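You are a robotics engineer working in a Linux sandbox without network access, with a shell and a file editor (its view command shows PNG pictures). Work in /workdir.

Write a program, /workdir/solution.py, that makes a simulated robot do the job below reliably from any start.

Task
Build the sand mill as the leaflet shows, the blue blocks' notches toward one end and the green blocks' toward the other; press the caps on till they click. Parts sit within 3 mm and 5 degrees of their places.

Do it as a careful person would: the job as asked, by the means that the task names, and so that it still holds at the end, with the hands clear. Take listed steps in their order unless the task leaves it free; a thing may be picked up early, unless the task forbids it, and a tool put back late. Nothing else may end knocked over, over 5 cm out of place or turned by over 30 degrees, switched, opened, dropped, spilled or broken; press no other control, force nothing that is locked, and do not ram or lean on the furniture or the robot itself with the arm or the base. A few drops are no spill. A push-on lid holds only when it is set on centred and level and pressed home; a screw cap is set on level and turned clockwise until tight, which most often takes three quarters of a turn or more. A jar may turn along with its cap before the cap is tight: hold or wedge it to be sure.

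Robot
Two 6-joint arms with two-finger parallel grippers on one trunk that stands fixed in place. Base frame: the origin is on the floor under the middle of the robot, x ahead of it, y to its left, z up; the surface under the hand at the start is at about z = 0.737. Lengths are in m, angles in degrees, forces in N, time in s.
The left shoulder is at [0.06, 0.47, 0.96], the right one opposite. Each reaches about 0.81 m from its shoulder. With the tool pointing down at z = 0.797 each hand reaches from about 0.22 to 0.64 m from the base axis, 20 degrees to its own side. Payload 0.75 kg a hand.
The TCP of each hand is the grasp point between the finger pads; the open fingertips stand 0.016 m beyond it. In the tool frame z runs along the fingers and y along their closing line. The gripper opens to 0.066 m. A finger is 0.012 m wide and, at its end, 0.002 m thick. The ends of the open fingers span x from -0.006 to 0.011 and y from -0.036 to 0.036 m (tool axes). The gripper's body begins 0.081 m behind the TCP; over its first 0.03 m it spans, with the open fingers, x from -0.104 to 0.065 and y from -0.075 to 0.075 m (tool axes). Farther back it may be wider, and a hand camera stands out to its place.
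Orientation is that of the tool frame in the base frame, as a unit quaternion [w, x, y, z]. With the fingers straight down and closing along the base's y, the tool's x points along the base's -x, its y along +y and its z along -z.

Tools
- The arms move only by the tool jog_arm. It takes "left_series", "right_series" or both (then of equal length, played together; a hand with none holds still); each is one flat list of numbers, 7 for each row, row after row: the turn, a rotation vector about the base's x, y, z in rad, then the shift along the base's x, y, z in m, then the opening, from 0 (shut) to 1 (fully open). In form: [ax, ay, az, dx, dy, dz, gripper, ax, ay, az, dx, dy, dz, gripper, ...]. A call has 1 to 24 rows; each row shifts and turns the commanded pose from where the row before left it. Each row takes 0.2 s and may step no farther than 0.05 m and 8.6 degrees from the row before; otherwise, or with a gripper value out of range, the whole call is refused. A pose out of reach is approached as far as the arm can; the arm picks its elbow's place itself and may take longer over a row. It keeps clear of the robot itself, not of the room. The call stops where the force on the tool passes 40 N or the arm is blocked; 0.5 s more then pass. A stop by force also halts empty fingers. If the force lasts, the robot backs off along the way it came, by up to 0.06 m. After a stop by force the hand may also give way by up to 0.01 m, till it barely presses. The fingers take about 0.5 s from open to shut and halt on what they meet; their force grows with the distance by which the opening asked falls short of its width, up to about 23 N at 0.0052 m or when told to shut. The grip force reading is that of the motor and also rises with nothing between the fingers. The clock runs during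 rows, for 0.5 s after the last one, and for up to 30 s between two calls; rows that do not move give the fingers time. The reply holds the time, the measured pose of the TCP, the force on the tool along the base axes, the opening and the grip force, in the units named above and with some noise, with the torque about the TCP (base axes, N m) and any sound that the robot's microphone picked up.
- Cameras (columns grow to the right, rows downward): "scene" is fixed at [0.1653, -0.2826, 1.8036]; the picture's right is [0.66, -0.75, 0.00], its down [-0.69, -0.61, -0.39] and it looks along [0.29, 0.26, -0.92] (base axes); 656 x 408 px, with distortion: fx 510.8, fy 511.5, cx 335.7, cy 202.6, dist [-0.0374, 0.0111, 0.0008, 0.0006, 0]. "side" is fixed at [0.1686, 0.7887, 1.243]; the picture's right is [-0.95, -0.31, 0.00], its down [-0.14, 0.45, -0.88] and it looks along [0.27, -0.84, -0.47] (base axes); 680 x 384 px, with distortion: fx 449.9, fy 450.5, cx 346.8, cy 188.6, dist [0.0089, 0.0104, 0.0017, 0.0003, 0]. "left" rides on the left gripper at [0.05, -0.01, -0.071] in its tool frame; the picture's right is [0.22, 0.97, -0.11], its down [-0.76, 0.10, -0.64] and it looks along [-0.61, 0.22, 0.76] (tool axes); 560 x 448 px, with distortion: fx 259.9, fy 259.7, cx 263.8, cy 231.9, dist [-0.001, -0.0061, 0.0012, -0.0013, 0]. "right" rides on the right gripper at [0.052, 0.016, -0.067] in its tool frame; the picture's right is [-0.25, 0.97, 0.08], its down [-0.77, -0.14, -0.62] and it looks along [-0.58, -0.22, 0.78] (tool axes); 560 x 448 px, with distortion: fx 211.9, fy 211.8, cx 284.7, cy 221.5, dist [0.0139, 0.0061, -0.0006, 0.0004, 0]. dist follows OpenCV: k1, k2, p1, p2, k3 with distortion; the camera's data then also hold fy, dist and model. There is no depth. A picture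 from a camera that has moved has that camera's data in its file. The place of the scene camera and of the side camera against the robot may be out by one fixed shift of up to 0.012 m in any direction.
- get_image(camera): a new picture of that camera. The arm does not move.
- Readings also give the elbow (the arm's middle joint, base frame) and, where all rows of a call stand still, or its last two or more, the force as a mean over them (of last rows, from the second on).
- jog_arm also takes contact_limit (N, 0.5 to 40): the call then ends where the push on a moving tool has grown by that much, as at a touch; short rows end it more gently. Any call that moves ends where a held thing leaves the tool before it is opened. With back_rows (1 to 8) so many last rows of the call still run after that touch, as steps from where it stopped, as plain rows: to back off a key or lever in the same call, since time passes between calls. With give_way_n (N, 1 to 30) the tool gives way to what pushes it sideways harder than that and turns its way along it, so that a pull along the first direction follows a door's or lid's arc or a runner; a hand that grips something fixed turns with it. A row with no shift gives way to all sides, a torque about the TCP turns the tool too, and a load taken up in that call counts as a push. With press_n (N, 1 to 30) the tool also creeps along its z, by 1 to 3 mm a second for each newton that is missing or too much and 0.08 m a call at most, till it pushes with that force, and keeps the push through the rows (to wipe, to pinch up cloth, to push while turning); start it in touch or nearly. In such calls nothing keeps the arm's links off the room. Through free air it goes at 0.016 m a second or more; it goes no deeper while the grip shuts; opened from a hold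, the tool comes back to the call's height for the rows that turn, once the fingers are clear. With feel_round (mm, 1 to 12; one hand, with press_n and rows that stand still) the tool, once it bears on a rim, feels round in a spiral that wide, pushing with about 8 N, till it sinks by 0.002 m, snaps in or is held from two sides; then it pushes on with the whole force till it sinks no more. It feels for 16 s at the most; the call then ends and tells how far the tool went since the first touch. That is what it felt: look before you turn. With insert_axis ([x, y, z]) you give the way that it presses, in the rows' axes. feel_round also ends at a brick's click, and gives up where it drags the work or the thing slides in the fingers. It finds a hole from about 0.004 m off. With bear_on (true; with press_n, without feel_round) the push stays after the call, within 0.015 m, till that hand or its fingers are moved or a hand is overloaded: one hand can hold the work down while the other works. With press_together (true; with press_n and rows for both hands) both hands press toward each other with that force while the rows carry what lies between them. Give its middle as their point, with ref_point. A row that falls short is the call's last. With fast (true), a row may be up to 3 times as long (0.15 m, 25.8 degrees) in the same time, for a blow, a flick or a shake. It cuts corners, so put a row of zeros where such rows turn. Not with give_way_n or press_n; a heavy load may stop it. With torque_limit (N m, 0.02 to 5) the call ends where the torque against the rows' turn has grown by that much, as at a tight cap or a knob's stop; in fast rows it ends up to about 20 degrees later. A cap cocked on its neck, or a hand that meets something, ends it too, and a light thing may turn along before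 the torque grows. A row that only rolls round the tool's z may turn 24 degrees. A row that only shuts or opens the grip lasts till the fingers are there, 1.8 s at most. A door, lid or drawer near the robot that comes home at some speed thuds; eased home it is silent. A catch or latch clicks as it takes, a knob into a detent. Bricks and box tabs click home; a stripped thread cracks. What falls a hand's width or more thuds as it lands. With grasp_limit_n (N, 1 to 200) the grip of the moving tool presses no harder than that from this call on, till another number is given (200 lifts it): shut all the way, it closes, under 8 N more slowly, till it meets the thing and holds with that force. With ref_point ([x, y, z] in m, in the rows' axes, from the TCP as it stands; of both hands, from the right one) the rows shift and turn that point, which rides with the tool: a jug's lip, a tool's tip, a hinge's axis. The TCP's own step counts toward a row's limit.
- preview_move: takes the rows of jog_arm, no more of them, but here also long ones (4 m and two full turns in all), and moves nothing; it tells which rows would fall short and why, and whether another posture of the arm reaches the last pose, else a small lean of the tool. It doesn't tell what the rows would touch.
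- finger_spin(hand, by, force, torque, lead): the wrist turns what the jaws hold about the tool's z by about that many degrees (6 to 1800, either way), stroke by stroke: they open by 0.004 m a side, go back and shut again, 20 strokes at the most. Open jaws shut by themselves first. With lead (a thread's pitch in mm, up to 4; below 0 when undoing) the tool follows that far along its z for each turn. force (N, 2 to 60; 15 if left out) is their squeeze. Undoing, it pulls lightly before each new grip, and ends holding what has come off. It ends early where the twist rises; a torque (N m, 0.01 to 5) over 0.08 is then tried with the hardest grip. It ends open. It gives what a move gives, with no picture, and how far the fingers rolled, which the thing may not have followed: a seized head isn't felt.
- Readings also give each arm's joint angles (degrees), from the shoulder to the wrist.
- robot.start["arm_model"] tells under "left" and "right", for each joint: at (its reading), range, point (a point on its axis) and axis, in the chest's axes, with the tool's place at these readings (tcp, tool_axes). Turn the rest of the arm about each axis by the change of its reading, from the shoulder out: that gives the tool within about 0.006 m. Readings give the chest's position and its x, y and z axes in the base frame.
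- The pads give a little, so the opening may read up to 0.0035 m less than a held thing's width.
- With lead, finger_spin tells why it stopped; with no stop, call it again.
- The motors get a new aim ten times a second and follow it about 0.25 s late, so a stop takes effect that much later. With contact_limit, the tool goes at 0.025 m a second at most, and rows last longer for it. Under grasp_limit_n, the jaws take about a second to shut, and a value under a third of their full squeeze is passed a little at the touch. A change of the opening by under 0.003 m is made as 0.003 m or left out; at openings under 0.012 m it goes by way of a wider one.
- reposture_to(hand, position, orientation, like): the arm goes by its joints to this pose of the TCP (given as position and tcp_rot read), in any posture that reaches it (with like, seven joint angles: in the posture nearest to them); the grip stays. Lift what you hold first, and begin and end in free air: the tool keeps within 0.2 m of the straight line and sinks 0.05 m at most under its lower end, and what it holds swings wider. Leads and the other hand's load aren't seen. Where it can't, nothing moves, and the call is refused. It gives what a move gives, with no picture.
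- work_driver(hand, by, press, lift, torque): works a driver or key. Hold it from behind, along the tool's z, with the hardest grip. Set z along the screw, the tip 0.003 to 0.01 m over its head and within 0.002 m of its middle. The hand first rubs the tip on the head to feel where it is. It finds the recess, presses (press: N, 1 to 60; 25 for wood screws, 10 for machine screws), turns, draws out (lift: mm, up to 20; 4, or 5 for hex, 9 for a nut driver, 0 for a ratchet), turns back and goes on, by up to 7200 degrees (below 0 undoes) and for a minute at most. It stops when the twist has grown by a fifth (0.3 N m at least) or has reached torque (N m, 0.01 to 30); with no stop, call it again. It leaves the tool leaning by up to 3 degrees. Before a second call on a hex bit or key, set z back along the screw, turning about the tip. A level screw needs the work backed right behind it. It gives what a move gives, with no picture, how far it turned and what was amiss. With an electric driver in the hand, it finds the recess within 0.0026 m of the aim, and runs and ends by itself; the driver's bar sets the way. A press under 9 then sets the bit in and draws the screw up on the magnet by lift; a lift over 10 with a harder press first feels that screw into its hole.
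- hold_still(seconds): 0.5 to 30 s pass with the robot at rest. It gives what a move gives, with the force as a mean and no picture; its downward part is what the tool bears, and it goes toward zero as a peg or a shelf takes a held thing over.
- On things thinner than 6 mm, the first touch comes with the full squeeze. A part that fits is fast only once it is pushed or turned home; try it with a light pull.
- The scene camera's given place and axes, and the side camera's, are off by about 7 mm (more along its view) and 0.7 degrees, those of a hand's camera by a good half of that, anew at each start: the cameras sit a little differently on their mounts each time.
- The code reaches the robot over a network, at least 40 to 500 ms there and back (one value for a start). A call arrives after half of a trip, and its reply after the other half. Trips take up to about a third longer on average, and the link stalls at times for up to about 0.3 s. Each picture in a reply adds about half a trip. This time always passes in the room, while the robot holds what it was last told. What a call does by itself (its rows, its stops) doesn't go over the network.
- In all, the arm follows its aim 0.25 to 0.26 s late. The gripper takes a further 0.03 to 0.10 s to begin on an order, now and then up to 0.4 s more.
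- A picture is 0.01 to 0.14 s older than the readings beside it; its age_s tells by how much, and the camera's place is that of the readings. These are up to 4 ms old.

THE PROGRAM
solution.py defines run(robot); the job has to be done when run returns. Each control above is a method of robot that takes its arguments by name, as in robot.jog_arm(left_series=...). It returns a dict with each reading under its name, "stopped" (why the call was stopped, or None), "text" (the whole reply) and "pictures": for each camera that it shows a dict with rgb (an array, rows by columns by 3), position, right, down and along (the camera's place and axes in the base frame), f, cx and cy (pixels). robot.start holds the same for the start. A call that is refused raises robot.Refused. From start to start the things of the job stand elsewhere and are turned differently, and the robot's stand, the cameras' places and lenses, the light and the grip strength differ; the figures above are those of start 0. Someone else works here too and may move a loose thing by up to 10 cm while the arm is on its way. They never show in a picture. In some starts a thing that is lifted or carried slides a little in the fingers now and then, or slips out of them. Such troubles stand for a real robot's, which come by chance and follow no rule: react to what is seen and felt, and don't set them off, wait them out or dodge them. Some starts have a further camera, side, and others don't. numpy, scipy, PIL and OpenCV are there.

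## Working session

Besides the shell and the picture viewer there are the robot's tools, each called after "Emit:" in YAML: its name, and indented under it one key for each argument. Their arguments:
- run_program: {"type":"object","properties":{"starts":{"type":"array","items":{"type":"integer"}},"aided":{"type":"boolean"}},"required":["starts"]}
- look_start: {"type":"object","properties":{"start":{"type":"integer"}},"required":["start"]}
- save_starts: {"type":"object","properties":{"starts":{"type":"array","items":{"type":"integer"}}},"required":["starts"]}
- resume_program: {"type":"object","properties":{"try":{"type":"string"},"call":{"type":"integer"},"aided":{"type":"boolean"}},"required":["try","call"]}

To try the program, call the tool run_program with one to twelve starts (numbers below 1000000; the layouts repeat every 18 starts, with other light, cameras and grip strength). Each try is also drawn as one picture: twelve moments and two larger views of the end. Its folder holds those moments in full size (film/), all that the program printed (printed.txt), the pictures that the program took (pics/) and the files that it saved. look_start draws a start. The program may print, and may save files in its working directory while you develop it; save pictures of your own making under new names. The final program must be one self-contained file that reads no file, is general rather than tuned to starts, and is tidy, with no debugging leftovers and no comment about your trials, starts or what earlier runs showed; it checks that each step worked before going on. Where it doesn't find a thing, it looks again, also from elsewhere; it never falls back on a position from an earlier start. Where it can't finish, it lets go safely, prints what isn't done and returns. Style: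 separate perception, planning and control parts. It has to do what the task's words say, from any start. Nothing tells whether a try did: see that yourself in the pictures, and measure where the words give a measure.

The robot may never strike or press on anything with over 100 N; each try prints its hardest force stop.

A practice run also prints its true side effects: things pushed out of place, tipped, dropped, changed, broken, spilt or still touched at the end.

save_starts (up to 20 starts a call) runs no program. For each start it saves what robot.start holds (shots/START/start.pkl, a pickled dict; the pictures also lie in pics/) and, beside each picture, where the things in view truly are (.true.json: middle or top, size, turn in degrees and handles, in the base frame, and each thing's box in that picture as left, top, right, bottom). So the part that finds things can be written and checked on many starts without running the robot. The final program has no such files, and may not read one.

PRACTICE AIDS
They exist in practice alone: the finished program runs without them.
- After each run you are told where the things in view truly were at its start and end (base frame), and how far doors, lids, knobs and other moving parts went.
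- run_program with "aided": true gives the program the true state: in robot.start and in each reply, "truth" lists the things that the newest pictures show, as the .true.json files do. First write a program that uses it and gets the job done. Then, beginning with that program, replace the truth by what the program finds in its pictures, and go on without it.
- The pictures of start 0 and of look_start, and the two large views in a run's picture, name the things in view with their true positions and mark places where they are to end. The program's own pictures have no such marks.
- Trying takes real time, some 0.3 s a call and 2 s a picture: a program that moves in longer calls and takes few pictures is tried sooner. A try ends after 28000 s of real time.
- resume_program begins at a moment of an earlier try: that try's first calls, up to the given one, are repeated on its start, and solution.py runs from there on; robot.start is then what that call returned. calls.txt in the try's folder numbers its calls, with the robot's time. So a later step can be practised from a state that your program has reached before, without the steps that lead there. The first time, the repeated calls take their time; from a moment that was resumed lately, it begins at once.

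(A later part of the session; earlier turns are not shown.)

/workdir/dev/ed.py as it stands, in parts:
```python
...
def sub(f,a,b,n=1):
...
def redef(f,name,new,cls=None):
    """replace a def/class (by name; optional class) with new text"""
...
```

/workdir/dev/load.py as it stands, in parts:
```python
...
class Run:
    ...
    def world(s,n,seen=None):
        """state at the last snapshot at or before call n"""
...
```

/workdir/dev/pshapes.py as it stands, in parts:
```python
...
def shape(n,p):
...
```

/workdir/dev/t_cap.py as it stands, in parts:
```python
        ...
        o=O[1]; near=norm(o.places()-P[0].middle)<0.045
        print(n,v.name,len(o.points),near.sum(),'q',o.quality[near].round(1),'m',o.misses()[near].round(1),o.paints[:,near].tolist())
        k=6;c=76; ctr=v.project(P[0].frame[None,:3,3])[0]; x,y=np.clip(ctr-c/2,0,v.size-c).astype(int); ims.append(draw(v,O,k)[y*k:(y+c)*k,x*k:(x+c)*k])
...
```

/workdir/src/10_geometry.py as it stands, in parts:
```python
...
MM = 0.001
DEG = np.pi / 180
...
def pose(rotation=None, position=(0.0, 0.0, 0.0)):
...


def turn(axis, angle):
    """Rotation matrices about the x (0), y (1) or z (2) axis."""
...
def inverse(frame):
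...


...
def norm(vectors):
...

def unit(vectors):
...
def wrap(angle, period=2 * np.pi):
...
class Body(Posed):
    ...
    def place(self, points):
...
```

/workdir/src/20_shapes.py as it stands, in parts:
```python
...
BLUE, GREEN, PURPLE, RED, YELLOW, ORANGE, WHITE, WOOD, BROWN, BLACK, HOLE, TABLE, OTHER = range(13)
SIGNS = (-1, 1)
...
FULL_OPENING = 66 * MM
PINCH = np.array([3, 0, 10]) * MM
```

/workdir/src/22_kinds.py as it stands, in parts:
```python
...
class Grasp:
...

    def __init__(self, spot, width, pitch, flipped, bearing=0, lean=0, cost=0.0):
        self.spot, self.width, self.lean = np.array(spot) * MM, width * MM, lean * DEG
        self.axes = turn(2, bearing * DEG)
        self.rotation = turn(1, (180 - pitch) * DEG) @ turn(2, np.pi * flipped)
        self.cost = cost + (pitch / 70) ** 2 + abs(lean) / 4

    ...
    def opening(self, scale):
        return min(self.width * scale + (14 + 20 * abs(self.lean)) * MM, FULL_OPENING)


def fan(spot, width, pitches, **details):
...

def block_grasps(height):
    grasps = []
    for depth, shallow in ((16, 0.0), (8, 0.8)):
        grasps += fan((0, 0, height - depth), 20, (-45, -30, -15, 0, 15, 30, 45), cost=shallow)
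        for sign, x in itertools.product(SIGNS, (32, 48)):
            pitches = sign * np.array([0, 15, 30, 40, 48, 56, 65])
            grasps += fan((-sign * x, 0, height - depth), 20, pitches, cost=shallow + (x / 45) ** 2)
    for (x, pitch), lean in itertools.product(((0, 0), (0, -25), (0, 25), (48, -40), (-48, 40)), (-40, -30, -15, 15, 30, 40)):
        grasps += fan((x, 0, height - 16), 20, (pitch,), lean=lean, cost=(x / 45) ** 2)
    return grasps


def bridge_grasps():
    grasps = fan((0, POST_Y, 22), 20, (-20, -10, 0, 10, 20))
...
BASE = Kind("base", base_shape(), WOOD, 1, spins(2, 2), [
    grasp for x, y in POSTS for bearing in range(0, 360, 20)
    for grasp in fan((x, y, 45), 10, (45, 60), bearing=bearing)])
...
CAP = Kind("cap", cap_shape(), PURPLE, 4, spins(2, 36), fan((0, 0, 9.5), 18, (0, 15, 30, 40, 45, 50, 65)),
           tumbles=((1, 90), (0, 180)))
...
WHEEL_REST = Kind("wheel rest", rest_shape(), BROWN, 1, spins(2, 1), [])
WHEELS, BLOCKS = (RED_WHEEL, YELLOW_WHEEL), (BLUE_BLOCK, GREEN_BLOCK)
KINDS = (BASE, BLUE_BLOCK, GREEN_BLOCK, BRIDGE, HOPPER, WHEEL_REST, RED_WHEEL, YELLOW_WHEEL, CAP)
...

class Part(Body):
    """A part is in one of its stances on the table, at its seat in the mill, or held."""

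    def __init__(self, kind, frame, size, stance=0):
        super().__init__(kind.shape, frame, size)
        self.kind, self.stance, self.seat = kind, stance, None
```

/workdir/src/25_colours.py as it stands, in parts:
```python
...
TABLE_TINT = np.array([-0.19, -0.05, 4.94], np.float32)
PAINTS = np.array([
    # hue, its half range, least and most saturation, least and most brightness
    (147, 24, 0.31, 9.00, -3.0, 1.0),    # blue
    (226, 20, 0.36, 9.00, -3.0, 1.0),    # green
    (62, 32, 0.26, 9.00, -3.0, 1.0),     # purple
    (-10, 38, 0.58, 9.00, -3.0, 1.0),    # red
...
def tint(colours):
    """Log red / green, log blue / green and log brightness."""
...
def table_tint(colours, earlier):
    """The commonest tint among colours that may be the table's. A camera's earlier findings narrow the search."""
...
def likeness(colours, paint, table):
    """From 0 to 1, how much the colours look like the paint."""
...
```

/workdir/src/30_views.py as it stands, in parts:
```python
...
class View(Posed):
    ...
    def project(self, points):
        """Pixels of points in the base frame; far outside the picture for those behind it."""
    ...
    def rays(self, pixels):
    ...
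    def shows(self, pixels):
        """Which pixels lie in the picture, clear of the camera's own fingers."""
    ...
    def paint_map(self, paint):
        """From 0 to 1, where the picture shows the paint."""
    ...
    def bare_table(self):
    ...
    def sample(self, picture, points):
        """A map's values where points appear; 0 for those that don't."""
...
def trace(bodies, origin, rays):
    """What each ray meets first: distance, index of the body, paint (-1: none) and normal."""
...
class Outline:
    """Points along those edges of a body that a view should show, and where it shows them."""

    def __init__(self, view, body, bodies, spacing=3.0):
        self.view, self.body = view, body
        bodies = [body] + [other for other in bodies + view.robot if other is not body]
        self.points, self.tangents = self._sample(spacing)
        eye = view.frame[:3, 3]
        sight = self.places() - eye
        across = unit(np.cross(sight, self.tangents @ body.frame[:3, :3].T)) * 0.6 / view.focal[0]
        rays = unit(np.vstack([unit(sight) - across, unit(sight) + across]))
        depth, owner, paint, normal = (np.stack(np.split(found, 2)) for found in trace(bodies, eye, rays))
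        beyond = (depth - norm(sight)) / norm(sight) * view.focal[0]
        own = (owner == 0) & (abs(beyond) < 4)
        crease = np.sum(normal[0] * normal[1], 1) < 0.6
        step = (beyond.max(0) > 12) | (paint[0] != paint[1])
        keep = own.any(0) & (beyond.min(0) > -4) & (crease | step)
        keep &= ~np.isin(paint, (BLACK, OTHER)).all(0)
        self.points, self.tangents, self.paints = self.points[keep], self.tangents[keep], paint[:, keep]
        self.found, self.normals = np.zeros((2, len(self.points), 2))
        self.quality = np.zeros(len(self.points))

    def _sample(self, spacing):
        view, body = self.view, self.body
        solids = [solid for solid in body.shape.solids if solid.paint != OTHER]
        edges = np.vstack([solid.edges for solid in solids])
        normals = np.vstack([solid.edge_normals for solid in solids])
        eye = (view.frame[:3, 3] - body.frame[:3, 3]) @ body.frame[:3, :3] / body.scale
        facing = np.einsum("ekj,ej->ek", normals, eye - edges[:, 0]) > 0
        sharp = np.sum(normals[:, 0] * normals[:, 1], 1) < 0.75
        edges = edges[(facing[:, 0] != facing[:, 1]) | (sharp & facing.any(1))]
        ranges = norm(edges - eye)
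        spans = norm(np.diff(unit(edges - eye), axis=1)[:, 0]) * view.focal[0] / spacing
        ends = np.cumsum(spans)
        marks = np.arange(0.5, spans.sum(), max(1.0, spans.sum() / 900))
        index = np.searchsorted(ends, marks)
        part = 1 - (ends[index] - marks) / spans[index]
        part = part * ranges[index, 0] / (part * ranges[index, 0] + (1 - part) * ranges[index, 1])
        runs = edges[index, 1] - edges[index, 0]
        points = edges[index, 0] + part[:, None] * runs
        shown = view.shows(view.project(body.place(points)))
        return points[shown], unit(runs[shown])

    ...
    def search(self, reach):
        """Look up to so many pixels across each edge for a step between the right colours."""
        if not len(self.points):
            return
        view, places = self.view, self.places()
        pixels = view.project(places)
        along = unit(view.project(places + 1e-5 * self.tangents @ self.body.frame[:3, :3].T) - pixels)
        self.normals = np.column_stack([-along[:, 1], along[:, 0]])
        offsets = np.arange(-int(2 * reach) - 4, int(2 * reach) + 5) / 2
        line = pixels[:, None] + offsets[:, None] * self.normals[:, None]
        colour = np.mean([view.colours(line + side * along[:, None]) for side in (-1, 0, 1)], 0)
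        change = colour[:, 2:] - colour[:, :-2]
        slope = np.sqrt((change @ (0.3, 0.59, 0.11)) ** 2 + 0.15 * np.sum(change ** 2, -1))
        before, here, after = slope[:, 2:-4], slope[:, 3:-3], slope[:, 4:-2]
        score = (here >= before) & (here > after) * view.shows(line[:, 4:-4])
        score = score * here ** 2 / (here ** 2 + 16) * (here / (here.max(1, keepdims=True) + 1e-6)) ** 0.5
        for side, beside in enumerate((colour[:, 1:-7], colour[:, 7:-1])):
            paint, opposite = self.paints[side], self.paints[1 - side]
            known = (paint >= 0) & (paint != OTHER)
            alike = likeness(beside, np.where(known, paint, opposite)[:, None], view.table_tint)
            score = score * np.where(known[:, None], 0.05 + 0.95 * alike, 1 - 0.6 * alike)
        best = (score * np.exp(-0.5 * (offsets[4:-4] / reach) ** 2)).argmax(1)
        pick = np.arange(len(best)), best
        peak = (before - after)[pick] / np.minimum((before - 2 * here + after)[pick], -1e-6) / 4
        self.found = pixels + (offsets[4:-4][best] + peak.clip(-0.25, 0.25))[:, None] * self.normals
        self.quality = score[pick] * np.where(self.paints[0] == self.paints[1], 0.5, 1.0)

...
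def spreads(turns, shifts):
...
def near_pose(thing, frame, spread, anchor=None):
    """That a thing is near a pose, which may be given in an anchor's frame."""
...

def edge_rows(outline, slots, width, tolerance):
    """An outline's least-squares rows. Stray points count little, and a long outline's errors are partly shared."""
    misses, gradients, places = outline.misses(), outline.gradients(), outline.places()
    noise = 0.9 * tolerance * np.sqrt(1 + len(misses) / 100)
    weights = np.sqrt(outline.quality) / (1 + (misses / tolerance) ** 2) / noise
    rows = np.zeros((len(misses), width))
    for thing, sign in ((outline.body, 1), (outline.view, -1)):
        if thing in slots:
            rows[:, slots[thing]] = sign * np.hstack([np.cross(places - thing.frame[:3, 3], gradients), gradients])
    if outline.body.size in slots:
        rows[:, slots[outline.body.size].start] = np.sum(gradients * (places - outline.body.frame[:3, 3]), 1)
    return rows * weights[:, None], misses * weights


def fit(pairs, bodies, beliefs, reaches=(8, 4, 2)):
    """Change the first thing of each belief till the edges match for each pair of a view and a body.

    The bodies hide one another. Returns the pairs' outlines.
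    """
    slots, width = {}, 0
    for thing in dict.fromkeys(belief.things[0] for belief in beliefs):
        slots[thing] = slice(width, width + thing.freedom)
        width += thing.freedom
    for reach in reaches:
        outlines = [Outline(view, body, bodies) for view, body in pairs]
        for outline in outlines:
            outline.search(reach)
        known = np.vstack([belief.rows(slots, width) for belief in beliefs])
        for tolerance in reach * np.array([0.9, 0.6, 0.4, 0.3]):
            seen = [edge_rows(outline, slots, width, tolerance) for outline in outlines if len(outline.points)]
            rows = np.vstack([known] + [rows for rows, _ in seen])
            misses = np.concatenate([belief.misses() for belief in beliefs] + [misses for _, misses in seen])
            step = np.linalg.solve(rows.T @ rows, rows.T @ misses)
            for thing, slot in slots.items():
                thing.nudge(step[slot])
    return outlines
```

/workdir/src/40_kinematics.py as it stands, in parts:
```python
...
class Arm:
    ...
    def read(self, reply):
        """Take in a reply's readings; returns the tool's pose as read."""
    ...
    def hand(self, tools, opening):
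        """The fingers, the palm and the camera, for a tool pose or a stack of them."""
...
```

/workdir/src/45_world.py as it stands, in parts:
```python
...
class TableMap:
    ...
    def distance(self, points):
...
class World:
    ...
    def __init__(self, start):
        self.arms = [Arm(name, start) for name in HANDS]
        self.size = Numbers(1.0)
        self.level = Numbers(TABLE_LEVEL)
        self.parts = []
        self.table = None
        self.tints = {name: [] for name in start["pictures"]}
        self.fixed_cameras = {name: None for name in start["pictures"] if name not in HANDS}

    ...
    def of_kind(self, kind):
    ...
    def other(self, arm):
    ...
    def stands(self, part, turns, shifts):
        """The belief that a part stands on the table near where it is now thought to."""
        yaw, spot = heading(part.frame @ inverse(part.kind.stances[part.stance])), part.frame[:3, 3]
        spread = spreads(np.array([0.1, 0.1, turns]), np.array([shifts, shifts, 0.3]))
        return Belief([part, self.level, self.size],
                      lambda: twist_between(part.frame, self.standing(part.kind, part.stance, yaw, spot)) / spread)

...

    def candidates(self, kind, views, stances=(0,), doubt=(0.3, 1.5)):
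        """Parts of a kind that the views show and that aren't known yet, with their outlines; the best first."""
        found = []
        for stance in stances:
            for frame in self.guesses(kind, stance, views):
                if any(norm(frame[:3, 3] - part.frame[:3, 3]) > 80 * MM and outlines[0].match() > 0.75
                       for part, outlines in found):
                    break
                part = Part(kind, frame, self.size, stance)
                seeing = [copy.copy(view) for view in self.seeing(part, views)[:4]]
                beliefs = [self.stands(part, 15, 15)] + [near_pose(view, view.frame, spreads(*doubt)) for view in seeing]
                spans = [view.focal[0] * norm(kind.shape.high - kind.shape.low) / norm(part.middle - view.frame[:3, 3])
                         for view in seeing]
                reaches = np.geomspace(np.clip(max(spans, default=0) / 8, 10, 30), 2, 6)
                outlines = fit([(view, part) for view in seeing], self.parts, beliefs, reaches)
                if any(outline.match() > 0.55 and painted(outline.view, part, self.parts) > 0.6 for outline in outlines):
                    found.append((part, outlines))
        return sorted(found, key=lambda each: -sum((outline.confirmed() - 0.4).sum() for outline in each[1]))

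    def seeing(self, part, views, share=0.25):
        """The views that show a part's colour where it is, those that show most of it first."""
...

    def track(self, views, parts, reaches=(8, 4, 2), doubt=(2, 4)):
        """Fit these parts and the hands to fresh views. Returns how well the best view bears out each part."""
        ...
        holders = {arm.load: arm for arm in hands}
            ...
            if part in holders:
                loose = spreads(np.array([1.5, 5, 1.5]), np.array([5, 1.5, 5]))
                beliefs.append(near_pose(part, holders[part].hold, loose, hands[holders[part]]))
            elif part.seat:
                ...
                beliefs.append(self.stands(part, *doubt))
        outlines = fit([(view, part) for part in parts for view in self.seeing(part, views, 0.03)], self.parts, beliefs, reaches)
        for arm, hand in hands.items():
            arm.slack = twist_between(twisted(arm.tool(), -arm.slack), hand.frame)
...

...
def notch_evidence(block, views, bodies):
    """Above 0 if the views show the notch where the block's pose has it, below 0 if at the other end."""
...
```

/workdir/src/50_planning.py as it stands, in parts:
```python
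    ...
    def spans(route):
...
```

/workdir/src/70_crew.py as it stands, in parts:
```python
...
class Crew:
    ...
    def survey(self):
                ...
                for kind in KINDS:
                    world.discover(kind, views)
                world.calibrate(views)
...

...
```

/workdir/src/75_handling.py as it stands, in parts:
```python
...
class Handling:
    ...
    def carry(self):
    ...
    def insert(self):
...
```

View /workdir/out/a.png

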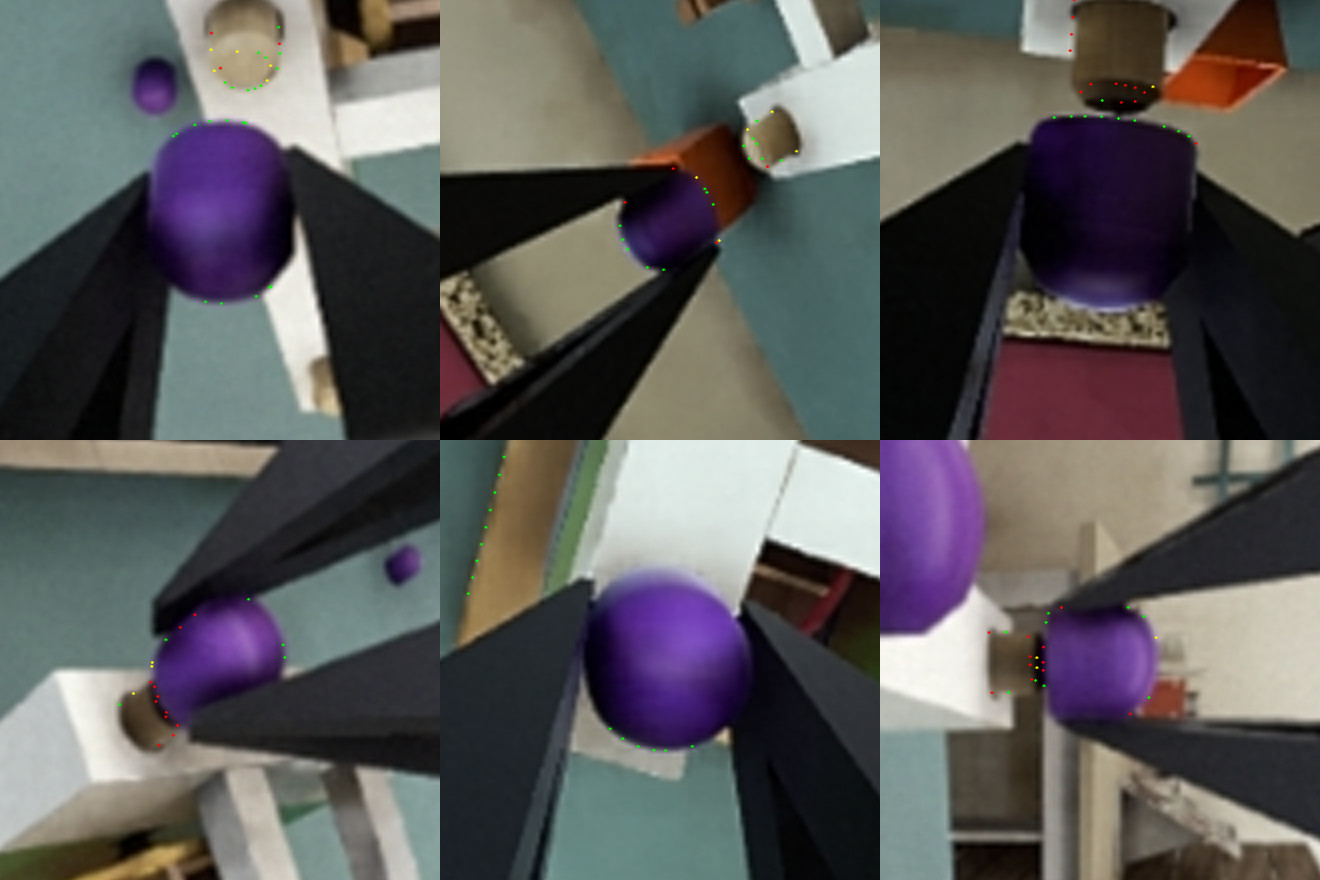

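```bash
cd /workdir && export OMP_NUM_THREADS=1 OPENBLAS_NUM_THREADS=1; sed -i 's/v.name/v.arm.name/; s/,o.paints\[:,near\].tolist()//' dev/t_cap.py; python3 dev/t_cap.py 309 345 415
```

```text
309 right 155 9 q [0.  0.  0.4 0.  0.  0.5 0.  0.2 0.1] m [-0.6 -0.8  1.1 -0.8  0.6 -0.9 -0.9  1.1  1.2]
309 left 102 19 q [0.5 1.  1.  1.  1.  1.  0.5 0.  1.  1.  1.  1.  0.  0.9 0.5 0.5 0.  1.  0.3] m [ 2.   0.6  0.6 -0.5 -1.  -1.  -2.   0.4  0.2  0.2  0.4  1.1  0.1  0.2 -2.  -2.2 -0.7 -0.6  0.8]
345 left 22 22 q [0.  0.  0.  0.  0.7 0.  0.  0.  0.  0.  0.3 0.3 0.  0.  1.  0.  0.  0.  0.  0.4 0.4 0.7] m [ 1.5  1.2  1.1  1.8  1.1  1.   1.   1.   0.9  1.3 -1.4 -1.1 -0.8 -1.2  1.4  0.4 -0.9 -0.8 -0.5 -0.1 -0.4 -1.3]
345 right 139 16 q [0.  1.  1.  0.9 0.9 0.  0.  0.  1.  1.  1.  0.  1.  0.  0.  0. ] m [ 1.1  1.4  1.5 -1.2 -1.3 -0.2  0.1 -0.4 -0.1  0.7  1.1  0.8 -0.6  1.1  1.   1.2]
415 left 144 0 q [] m []
415 right 62 19 q [0.6 0.  1.  1.  0.6 0.6 0.6 0.8 1.  0.6 0.  0.3 0.8 0.7 0.6 0.3 0.2 0.3 0.3] m [-1.7  1.  -0.2  0.  -1.1  1.7  1.7 -0.7  0.3  0.7 -1.3  1.8 -1.9  1.4  0.3  0.   0.6 -0.1 -0.2]
```

View /workdir/out/a.png

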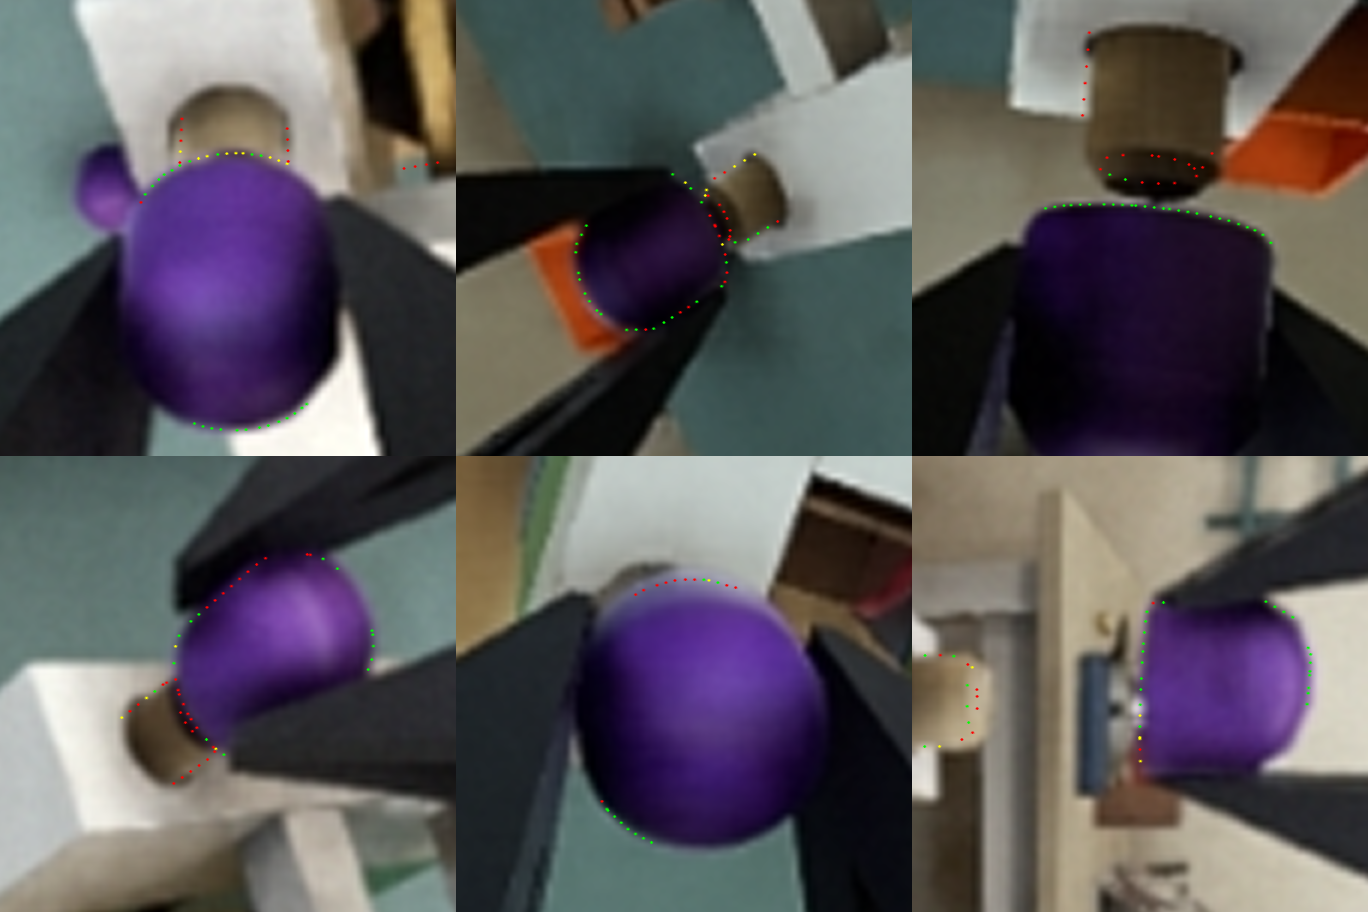

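```bash
cd /workdir && export OMP_NUM_THREADS=1 OPENBLAS_NUM_THREADS=1; cat > dev/t_col.py <<'E'
exec(open('/workdir/dev/load.py').read())
# per paint: distribution of relative tints of truly visible surfaces in tracked views
import collections
D=collections.defaultdict(list)
for r in sys.argv[1:]:
  R=Run(r)
  for q in [q for q in R.snaps if 'views' in q][::3]:
    W,V,q=R.world(q['n'],True); P=[W.parts[i] for i in q['which']]; W.track(V,P,*q['a'],**q['k'])
    for v in V:
        px=np.mgrid[2:v.size[1]:3,2:v.size[0]:3]; sh=px.shape[1:]; px=px.reshape(2,-1).T[:,::-1]
        pa=trace(W.parts+v.robot,v.frame[:3,3],v.rays(px))[2].reshape(sh); ok=v.shows(px).reshape(sh)
        for p in range(9):
            m=ndimage.binary_erosion((pa==p)&ok).ravel()
            if m.sum():
                c=v.image[px[m,1],px[m,0]][::max(1,m.sum()//100)]; t=tint(c)-np.append(0.85*(v.table_tint-TABLE_TINT)[:2],v.table_tint[2])
                D[p].append(np.c_[t,likeness(c,p,v.table_tint)])
for p in sorted(D):
    a=np.vstack(D[p]); hue=wrap(np.degrees(np.arctan2(a[:,1],a[:,0]))-PAINTS[p,0],360)+PAINTS[p,0]; sat=np.hypot(a[:,0],a[:,1]); Q=[2,10,50,90,98]
    print('BLUE GREEN PURPLE RED YELLOW ORANGE WHITE WOOD BROWN'.split()[p],len(a),'like %.2f'%a[:,3].mean(),'hue',np.percentile(hue,Q).round(),'sat',np.percentile(sat,Q),'light',np.percentile(a[:,2],Q))
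E
python3 dev/t_col.py 16_15
```

```text
BLUE 3311 like 0.85 hue [ 35. 123. 149. 159. 162.] sat [0.1  0.25 0.55 0.86 1.18] light [-1.2  -0.93 -0.52 -0.1   0.16]
GREEN 5806 like 0.86 hue [224. 228. 232. 253. 282.] sat [0.39 0.54 0.86 1.09 1.22] light [-1.47 -1.02 -0.54 -0.14  0.12]
PURPLE 3247 like 0.97 hue [44. 53. 58. 64. 80.] sat [0.15 0.68 0.97 1.19 1.32] light [-1.71 -1.35 -0.57 -0.11  0.08]
RED 442 like 0.98 hue [-9.  1.  7. 11. 16.] sat [0.59 0.75 0.97 1.32 1.41] light [-1.58 -1.27 -0.71 -0.03  0.04]
YELLOW 1057 like 0.73 hue [-154.  -80.  -71.  -57.  -43.] sat [0.16 0.4  0.71 0.9  1.05] light [-2.22 -1.55 -0.42  0.09  0.4 ]
ORANGE 579 like 0.98 hue [-60. -57. -50. -42. -35.] sat [0.5  0.83 1.29 1.8  2.01] light [-1.74 -1.48 -1.01 -0.28  0.21]
WHITE 3450 like 0.82 hue [-176. -162.  -86.  -54.  -47.] sat [0.03 0.04 0.07 0.19 0.27] light [-0.76 -0.23  0.36  0.63  0.69]
WOOD 5846 like 0.94 hue [-84. -73. -64. -54. -47.] sat [0.24 0.29 0.39 0.5  0.6 ] light [-1.44 -0.7  -0.06  0.25  0.36]
BROWN 2515 like 0.90 hue [-71. -64. -51. -43. -32.] sat [0.25 0.33 0.38 0.67 0.8 ] light [-1.67 -1.23 -0.31 -0.04  0.05]
```

```bash
cd /workdir && cp -r src old/src_ctx5a && cat > /tmp/e.py <<'E'
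import sys; sys.path.insert(0,'dev')
from ed import *
# ---- kinds
sub('22','''    def __init__(self, spot, width, pitch, flipped, bearing=0, lean=0, cost=0.0):
        self.spot, self.width, self.lean = np.array(spot) * MM, width * MM, lean * DEG
''','''    def __init__(self, spot, width, pitch, flipped, bearing=0, lean=0, cost=0.0, play=14):
        self.spot, self.width, self.lean, self.play = np.array(spot) * MM, width * MM, lean * DEG, play * MM
''')
sub('22','''        return min(self.width * scale + (14 + 20 * abs(self.lean)) * MM, FULL_OPENING)
''','''        return min(self.width * scale + self.play + 20 * MM * abs(self.lean), FULL_OPENING)

    def as_held(self, hold, scale):
        """The grasp as it has turned out, with the part at this pose of the tool's frame."""
        actual, tool = copy.copy(self), inverse(hold)
        actual.axes, actual.rotation, actual.spot = np.eye(3), tool[:3, :3], carry(tool, PINCH[None])[0] / scale
        return actual
''')
sub('22','''lean=lean, cost=(x / 45) ** 2)
    return grasps
''','''lean=lean, cost=(x / 45) ** 2)
    for sign, (pitch, y, depth) in itertools.product(SIGNS, ((45, 5.8, 3.2), (58, 6.4, 3.6), (70, 6.6, 4.3))):
        grasps += fan((41.55, -sign * y, height - depth), 41.9, (sign * pitch,), bearing=90, cost=12.0, play=1.5)
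    return grasps
''')
sub('22','''def block_grasps(height):
''','''def block_grasps(height):
    """Across the thickness; a block that lies flat is taken between its notch and its end."""
''')
redef('22','Part','''
class Part(Body):
    """A part is held, at its seat in the mill, in one of its stances on the table, or (stance None) lies anyhow."""

    def __init__(self, kind, frame, size, stance=0):
        super().__init__(kind.shape, frame, size)
        self.kind, self.stance, self.seat = kind, stance, None
        self.fast = kind is not CAP    # a cap is fast only once it has clicked
''')
# ---- views
sub('30','''        self.points, self.tangents, self.paints = self.points[keep], self.tangents[keep], paint[:, keep]
''','''        self.points, self.tangents = self.points[keep], self.tangents[keep]
        self.paints, self.leniency = paint[:, keep], np.where(owner == 0, 0.05, 0.4)[:, keep]
''')
sub('30','''            score = score * np.where(known[:, None], 0.05 + 0.95 * alike, 1 - 0.6 * alike)
''','''            alike = np.where(known[:, None], alike, 1 - alike)
            score = score * (alike + (1 - alike) * self.leniency[side][:, None])
''')
sub('30','''        marks = np.arange(0.5, spans.sum(), max(1.0, spans.sum() / 900))''','''        marks = np.arange(0.5, spans.sum(), max(1.0, spans.sum() * spacing / 2700))''')
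redef('30','edge_rows','''
def edge_rows(outline, slots, width, tolerance, focus):
    """An outline's least-squares rows. Stray points count little, and a long outline's errors are partly shared."""
    misses, gradients, places = outline.misses(), outline.gradients(), outline.places()
    stress = np.ones(len(places)) if focus is None else 0.03 + 1 / (1 + (norm(places - focus) / (35 * MM)) ** 4)
    noise = 0.9 * tolerance * np.sqrt(1 + stress.sum() / 100)
    weights = np.sqrt(outline.quality * stress) / (1 + (misses / tolerance) ** 2) / noise
    rows = np.zeros((len(misses), width))
    for thing, sign in ((outline.body, 1), (outline.view, -1)):
        if thing in slots:
            rows[:, slots[thing]] = sign * np.hstack([np.cross(places - thing.frame[:3, 3], gradients), gradients])
    if outline.body.size in slots:
        rows[:, slots[outline.body.size].start] = np.sum(gradients * (places - outline.body.frame[:3, 3]), 1)
    return rows * weights[:, None], misses * weights
''')
sub('30','def fit(pairs, bodies, beliefs, reaches=(8, 4, 2)):','def fit(pairs, bodies, beliefs, reaches=(8, 4, 2), focus=None):')
sub('30','''    The bodies hide one another. Returns the pairs' outlines.''','''    The bodies hide one another. With a focus, the edges near that point count most. Returns the pairs' outlines.''')
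sub('30','Outline(view, body, bodies) for view','Outline(view, body, bodies, 3.0 if focus is None else 1.5) for view')
sub('30','def __init__(self, view, body, bodies, spacing=3.0):','def __init__(self, view, body, bodies, spacing):')
sub('30','edge_rows(outline, slots, width, tolerance) for','edge_rows(outline, slots, width, tolerance, focus) for')
# ---- world
sub('45','''        self.parts = []
        self.table = None
''','''        self.parts = []
        self.last_seen = {}    # for each kind, where one of it went missing
        self.table = None
''')
redef('45','mill','''
    def seated(self, seat):
        return next((part for part in self.parts if part.seat is seat), None)

    def loose(self):
        """The parts that are neither in the mill nor in a hand."""
        return [part for part in self.parts
                if part.seat is None and part.kind not in (BASE, WHEEL_REST) and all(arm.load is not part for arm in self.arms)]

    def missing(self):
        return [kind for kind in KINDS if len(self.of_kind(kind)) < kind.count]

    def lose(self, part):
        self.parts.remove(part)
        self.last_seen[part.kind] = part.frame
''')
sub('45','''        """The belief that a part stands on the table near where it is now thought to."""
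''','''        """The belief that a part rests near where it is now thought to."""
        if part.stance is None:
            return near_pose(part, part.frame, spreads(turns, shifts))
''')
sub('45','''    def candidates(self, kind, views, stances=(0,), doubt=(0.3, 1.5)):''','''    def candidates(self, kind, views, stances=(0,), anyhow=False, doubt=(0.3, 1.5)):''')
sub('45','''                part = Part(kind, frame, self.size, stance)
''','''                part = Part(kind, frame, self.size, None if anyhow else stance)
''')
redef('45','discover','''
    def discover(self, kind, views, stances=(0,), anyhow=False):
        """Add the parts of a kind that are still missing, as far as the views show them. True if none is left."""
        while kind in self.missing():
            found = [part for part, _ in self.candidates(kind, views, stances, anyhow)
                     if all(np.mean(other.distance(part.place(part.shape.skin)) < MM) < 0.25 for other in self.parts)]
            if not found:
                return False
            if kind in BLOCKS and notch_evidence(found[0], views, self.parts) < 0:
                found[0].turn_round()
            self.parts.append(found[0])
        return True

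    def audit(self, views):
        """Count those loose parts as missing in whose place a view shows bare table."""
        for view in views:
            bare = view.bare_table()
            for part in self.loose():
                seen = view.sample(bare, in_sight(view, part, self.parts))
                if seen.sum() > 0.4 * len(seen) + 15:
                    self.lose(part)
''')
sub('22','''        self.fast = kind is not CAP    # a cap is fast only once it has clicked
''','''        self.fast = kind is not CAP    # a cap is fast only once it has clicked

    def turn_round(self):
        """Swap the part's ends."""
        self.frame = self.frame @ pose(turn(2, np.pi))
        if self.stance is not None:
            self.stance = self.likeliest_stance()

    def likeliest_stance(self):
        return int(np.argmax([stance[2, :3] @ self.frame[2, :3] for stance in self.kind.stances]))
''')
sub('45','''    def track(self, views, parts, reaches=(8, 4, 2), doubt=(2, 4)):''','''    def track(self, views, parts, reaches=(8, 4, 2), doubt=(2, 4), focus=None):''')
sub('45','''                loose = spreads(np.array([1.5, 5, 1.5]), np.array([5, 1.5, 5]))
''','''                loose = spreads(0.3 if part.kind is CAP else np.array([1.5, 5, 1.5]), np.array([5, 1.5, 5]))
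''')
sub('45','''        outlines = fit([(view, part) for part in parts for view in self.seeing(part, views, 0.03)], self.parts, beliefs, reaches)
''','''        pairs = [(view, part) for part in parts for view in self.seeing(part, views, 0.01)]
        outlines = fit(pairs, self.parts, beliefs, reaches, focus)
''')
redef('45','painted','''
def in_sight(view, part, bodies):
    """Those points of a part's coat that a view should show."""
    places = part.place(part.kind.coat)
    places = places[view.shows(view.project(places))]
    eye = view.frame[:3, 3]
    _, owner, paint, _ = trace([part] + [body for body in bodies + view.robot if body is not part], eye, unit(places - eye))
    return places[(owner == 0) & (paint == part.kind.paint)]


def painted(view, part, bodies):
    """The share of a part's visible surface that has the part's colour in a view."""
    seen = view.sample(view.paint_map(part.kind.paint), in_sight(view, part, bodies))
    return seen.sum() / (len(seen) + 2)
''')
E
python3 /tmp/e.py; grep -n "mill()" src/*; python3 - <<'E'
import pickle
s,l,b=pickle.load(open('/workdir/runs/016_start3/rec.pkl','rb'))
print([x for x in l if x[0]=='get_image'][-1][2].keys(), [x for x in l if x[0]=='get_image'][-1][2]['text'])
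import numpy as np
print(np.array(l[-1][1]['left_series']).reshape(-1,7).round(4), l[-1][2]['text'], l[-2][2]['left_position'])
E
```

```text
dict_keys(['stopped', 'text', 'taken', 'truth', 'pictures']) taken
[[-0.0189 -0.0224 -0.0019  0.0058 -0.0053  0.0099  0.    ]
 [-0.0005  0.0005 -0.0007 -0.0003  0.0001  0.0088  0.    ]
 [-0.0005  0.0005 -0.0005 -0.0003  0.0001  0.0088  0.    ]
 [-0.0005  0.0005 -0.0005 -0.0003  0.0001  0.0088  0.    ]
 [-0.0005  0.0005 -0.0005 -0.0003  0.0001  0.0088  0.    ]
 [ 0.      0.      0.      0.      0.      0.      0.    ]] clock: 155.0
left_position: [0.3091, 0.2242, 0.8254]
left_tcp_rot: [0.004, 0.459, 0.888, -0.016]
left_force: [-1.3, 1.8, 0.1]
left_torque: [-0.02, -0.1, -0.05]
left_grip_width: 0.0
left_finger_force: 26.4
left_joint angles: [43.7, 14.5, 0.0, 120.0, 2.3, 44.7, -12.5]
left_elbow: [0.1561, 0.378, 1.236]
right_position: [0.3559, -0.4191, 1.12]
right_tcp_rot: [0.129, -0.087, 0.988, 0.01]
right_force: [1.1, -0.4, 1.2]
right_torque: [0.01, 0.14, 0.06]
right_grip_width: 0.0657
right_finger_force: 0.0
right_joint angles: [9.9, -20.0, 0.0, 100.3, -0.2, 84.8, -0.2]
right_elbow: [0.0141, -0.478, 1.2619]
left joints allow a turn about the tool's z of: [160.0, -180.0]
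chest position: [-0.0, 0.0003, 0.9602]
chest axes: [[1.0, 0.0, 0.0], [0.0, 1.0, 0.0], [0.0, 0.0, 1.0]]
stopped in row 6 (left hand): the held thing left the tool; the commanded pose is now the measured one [0.31, 0.2245, 0.7909]
```

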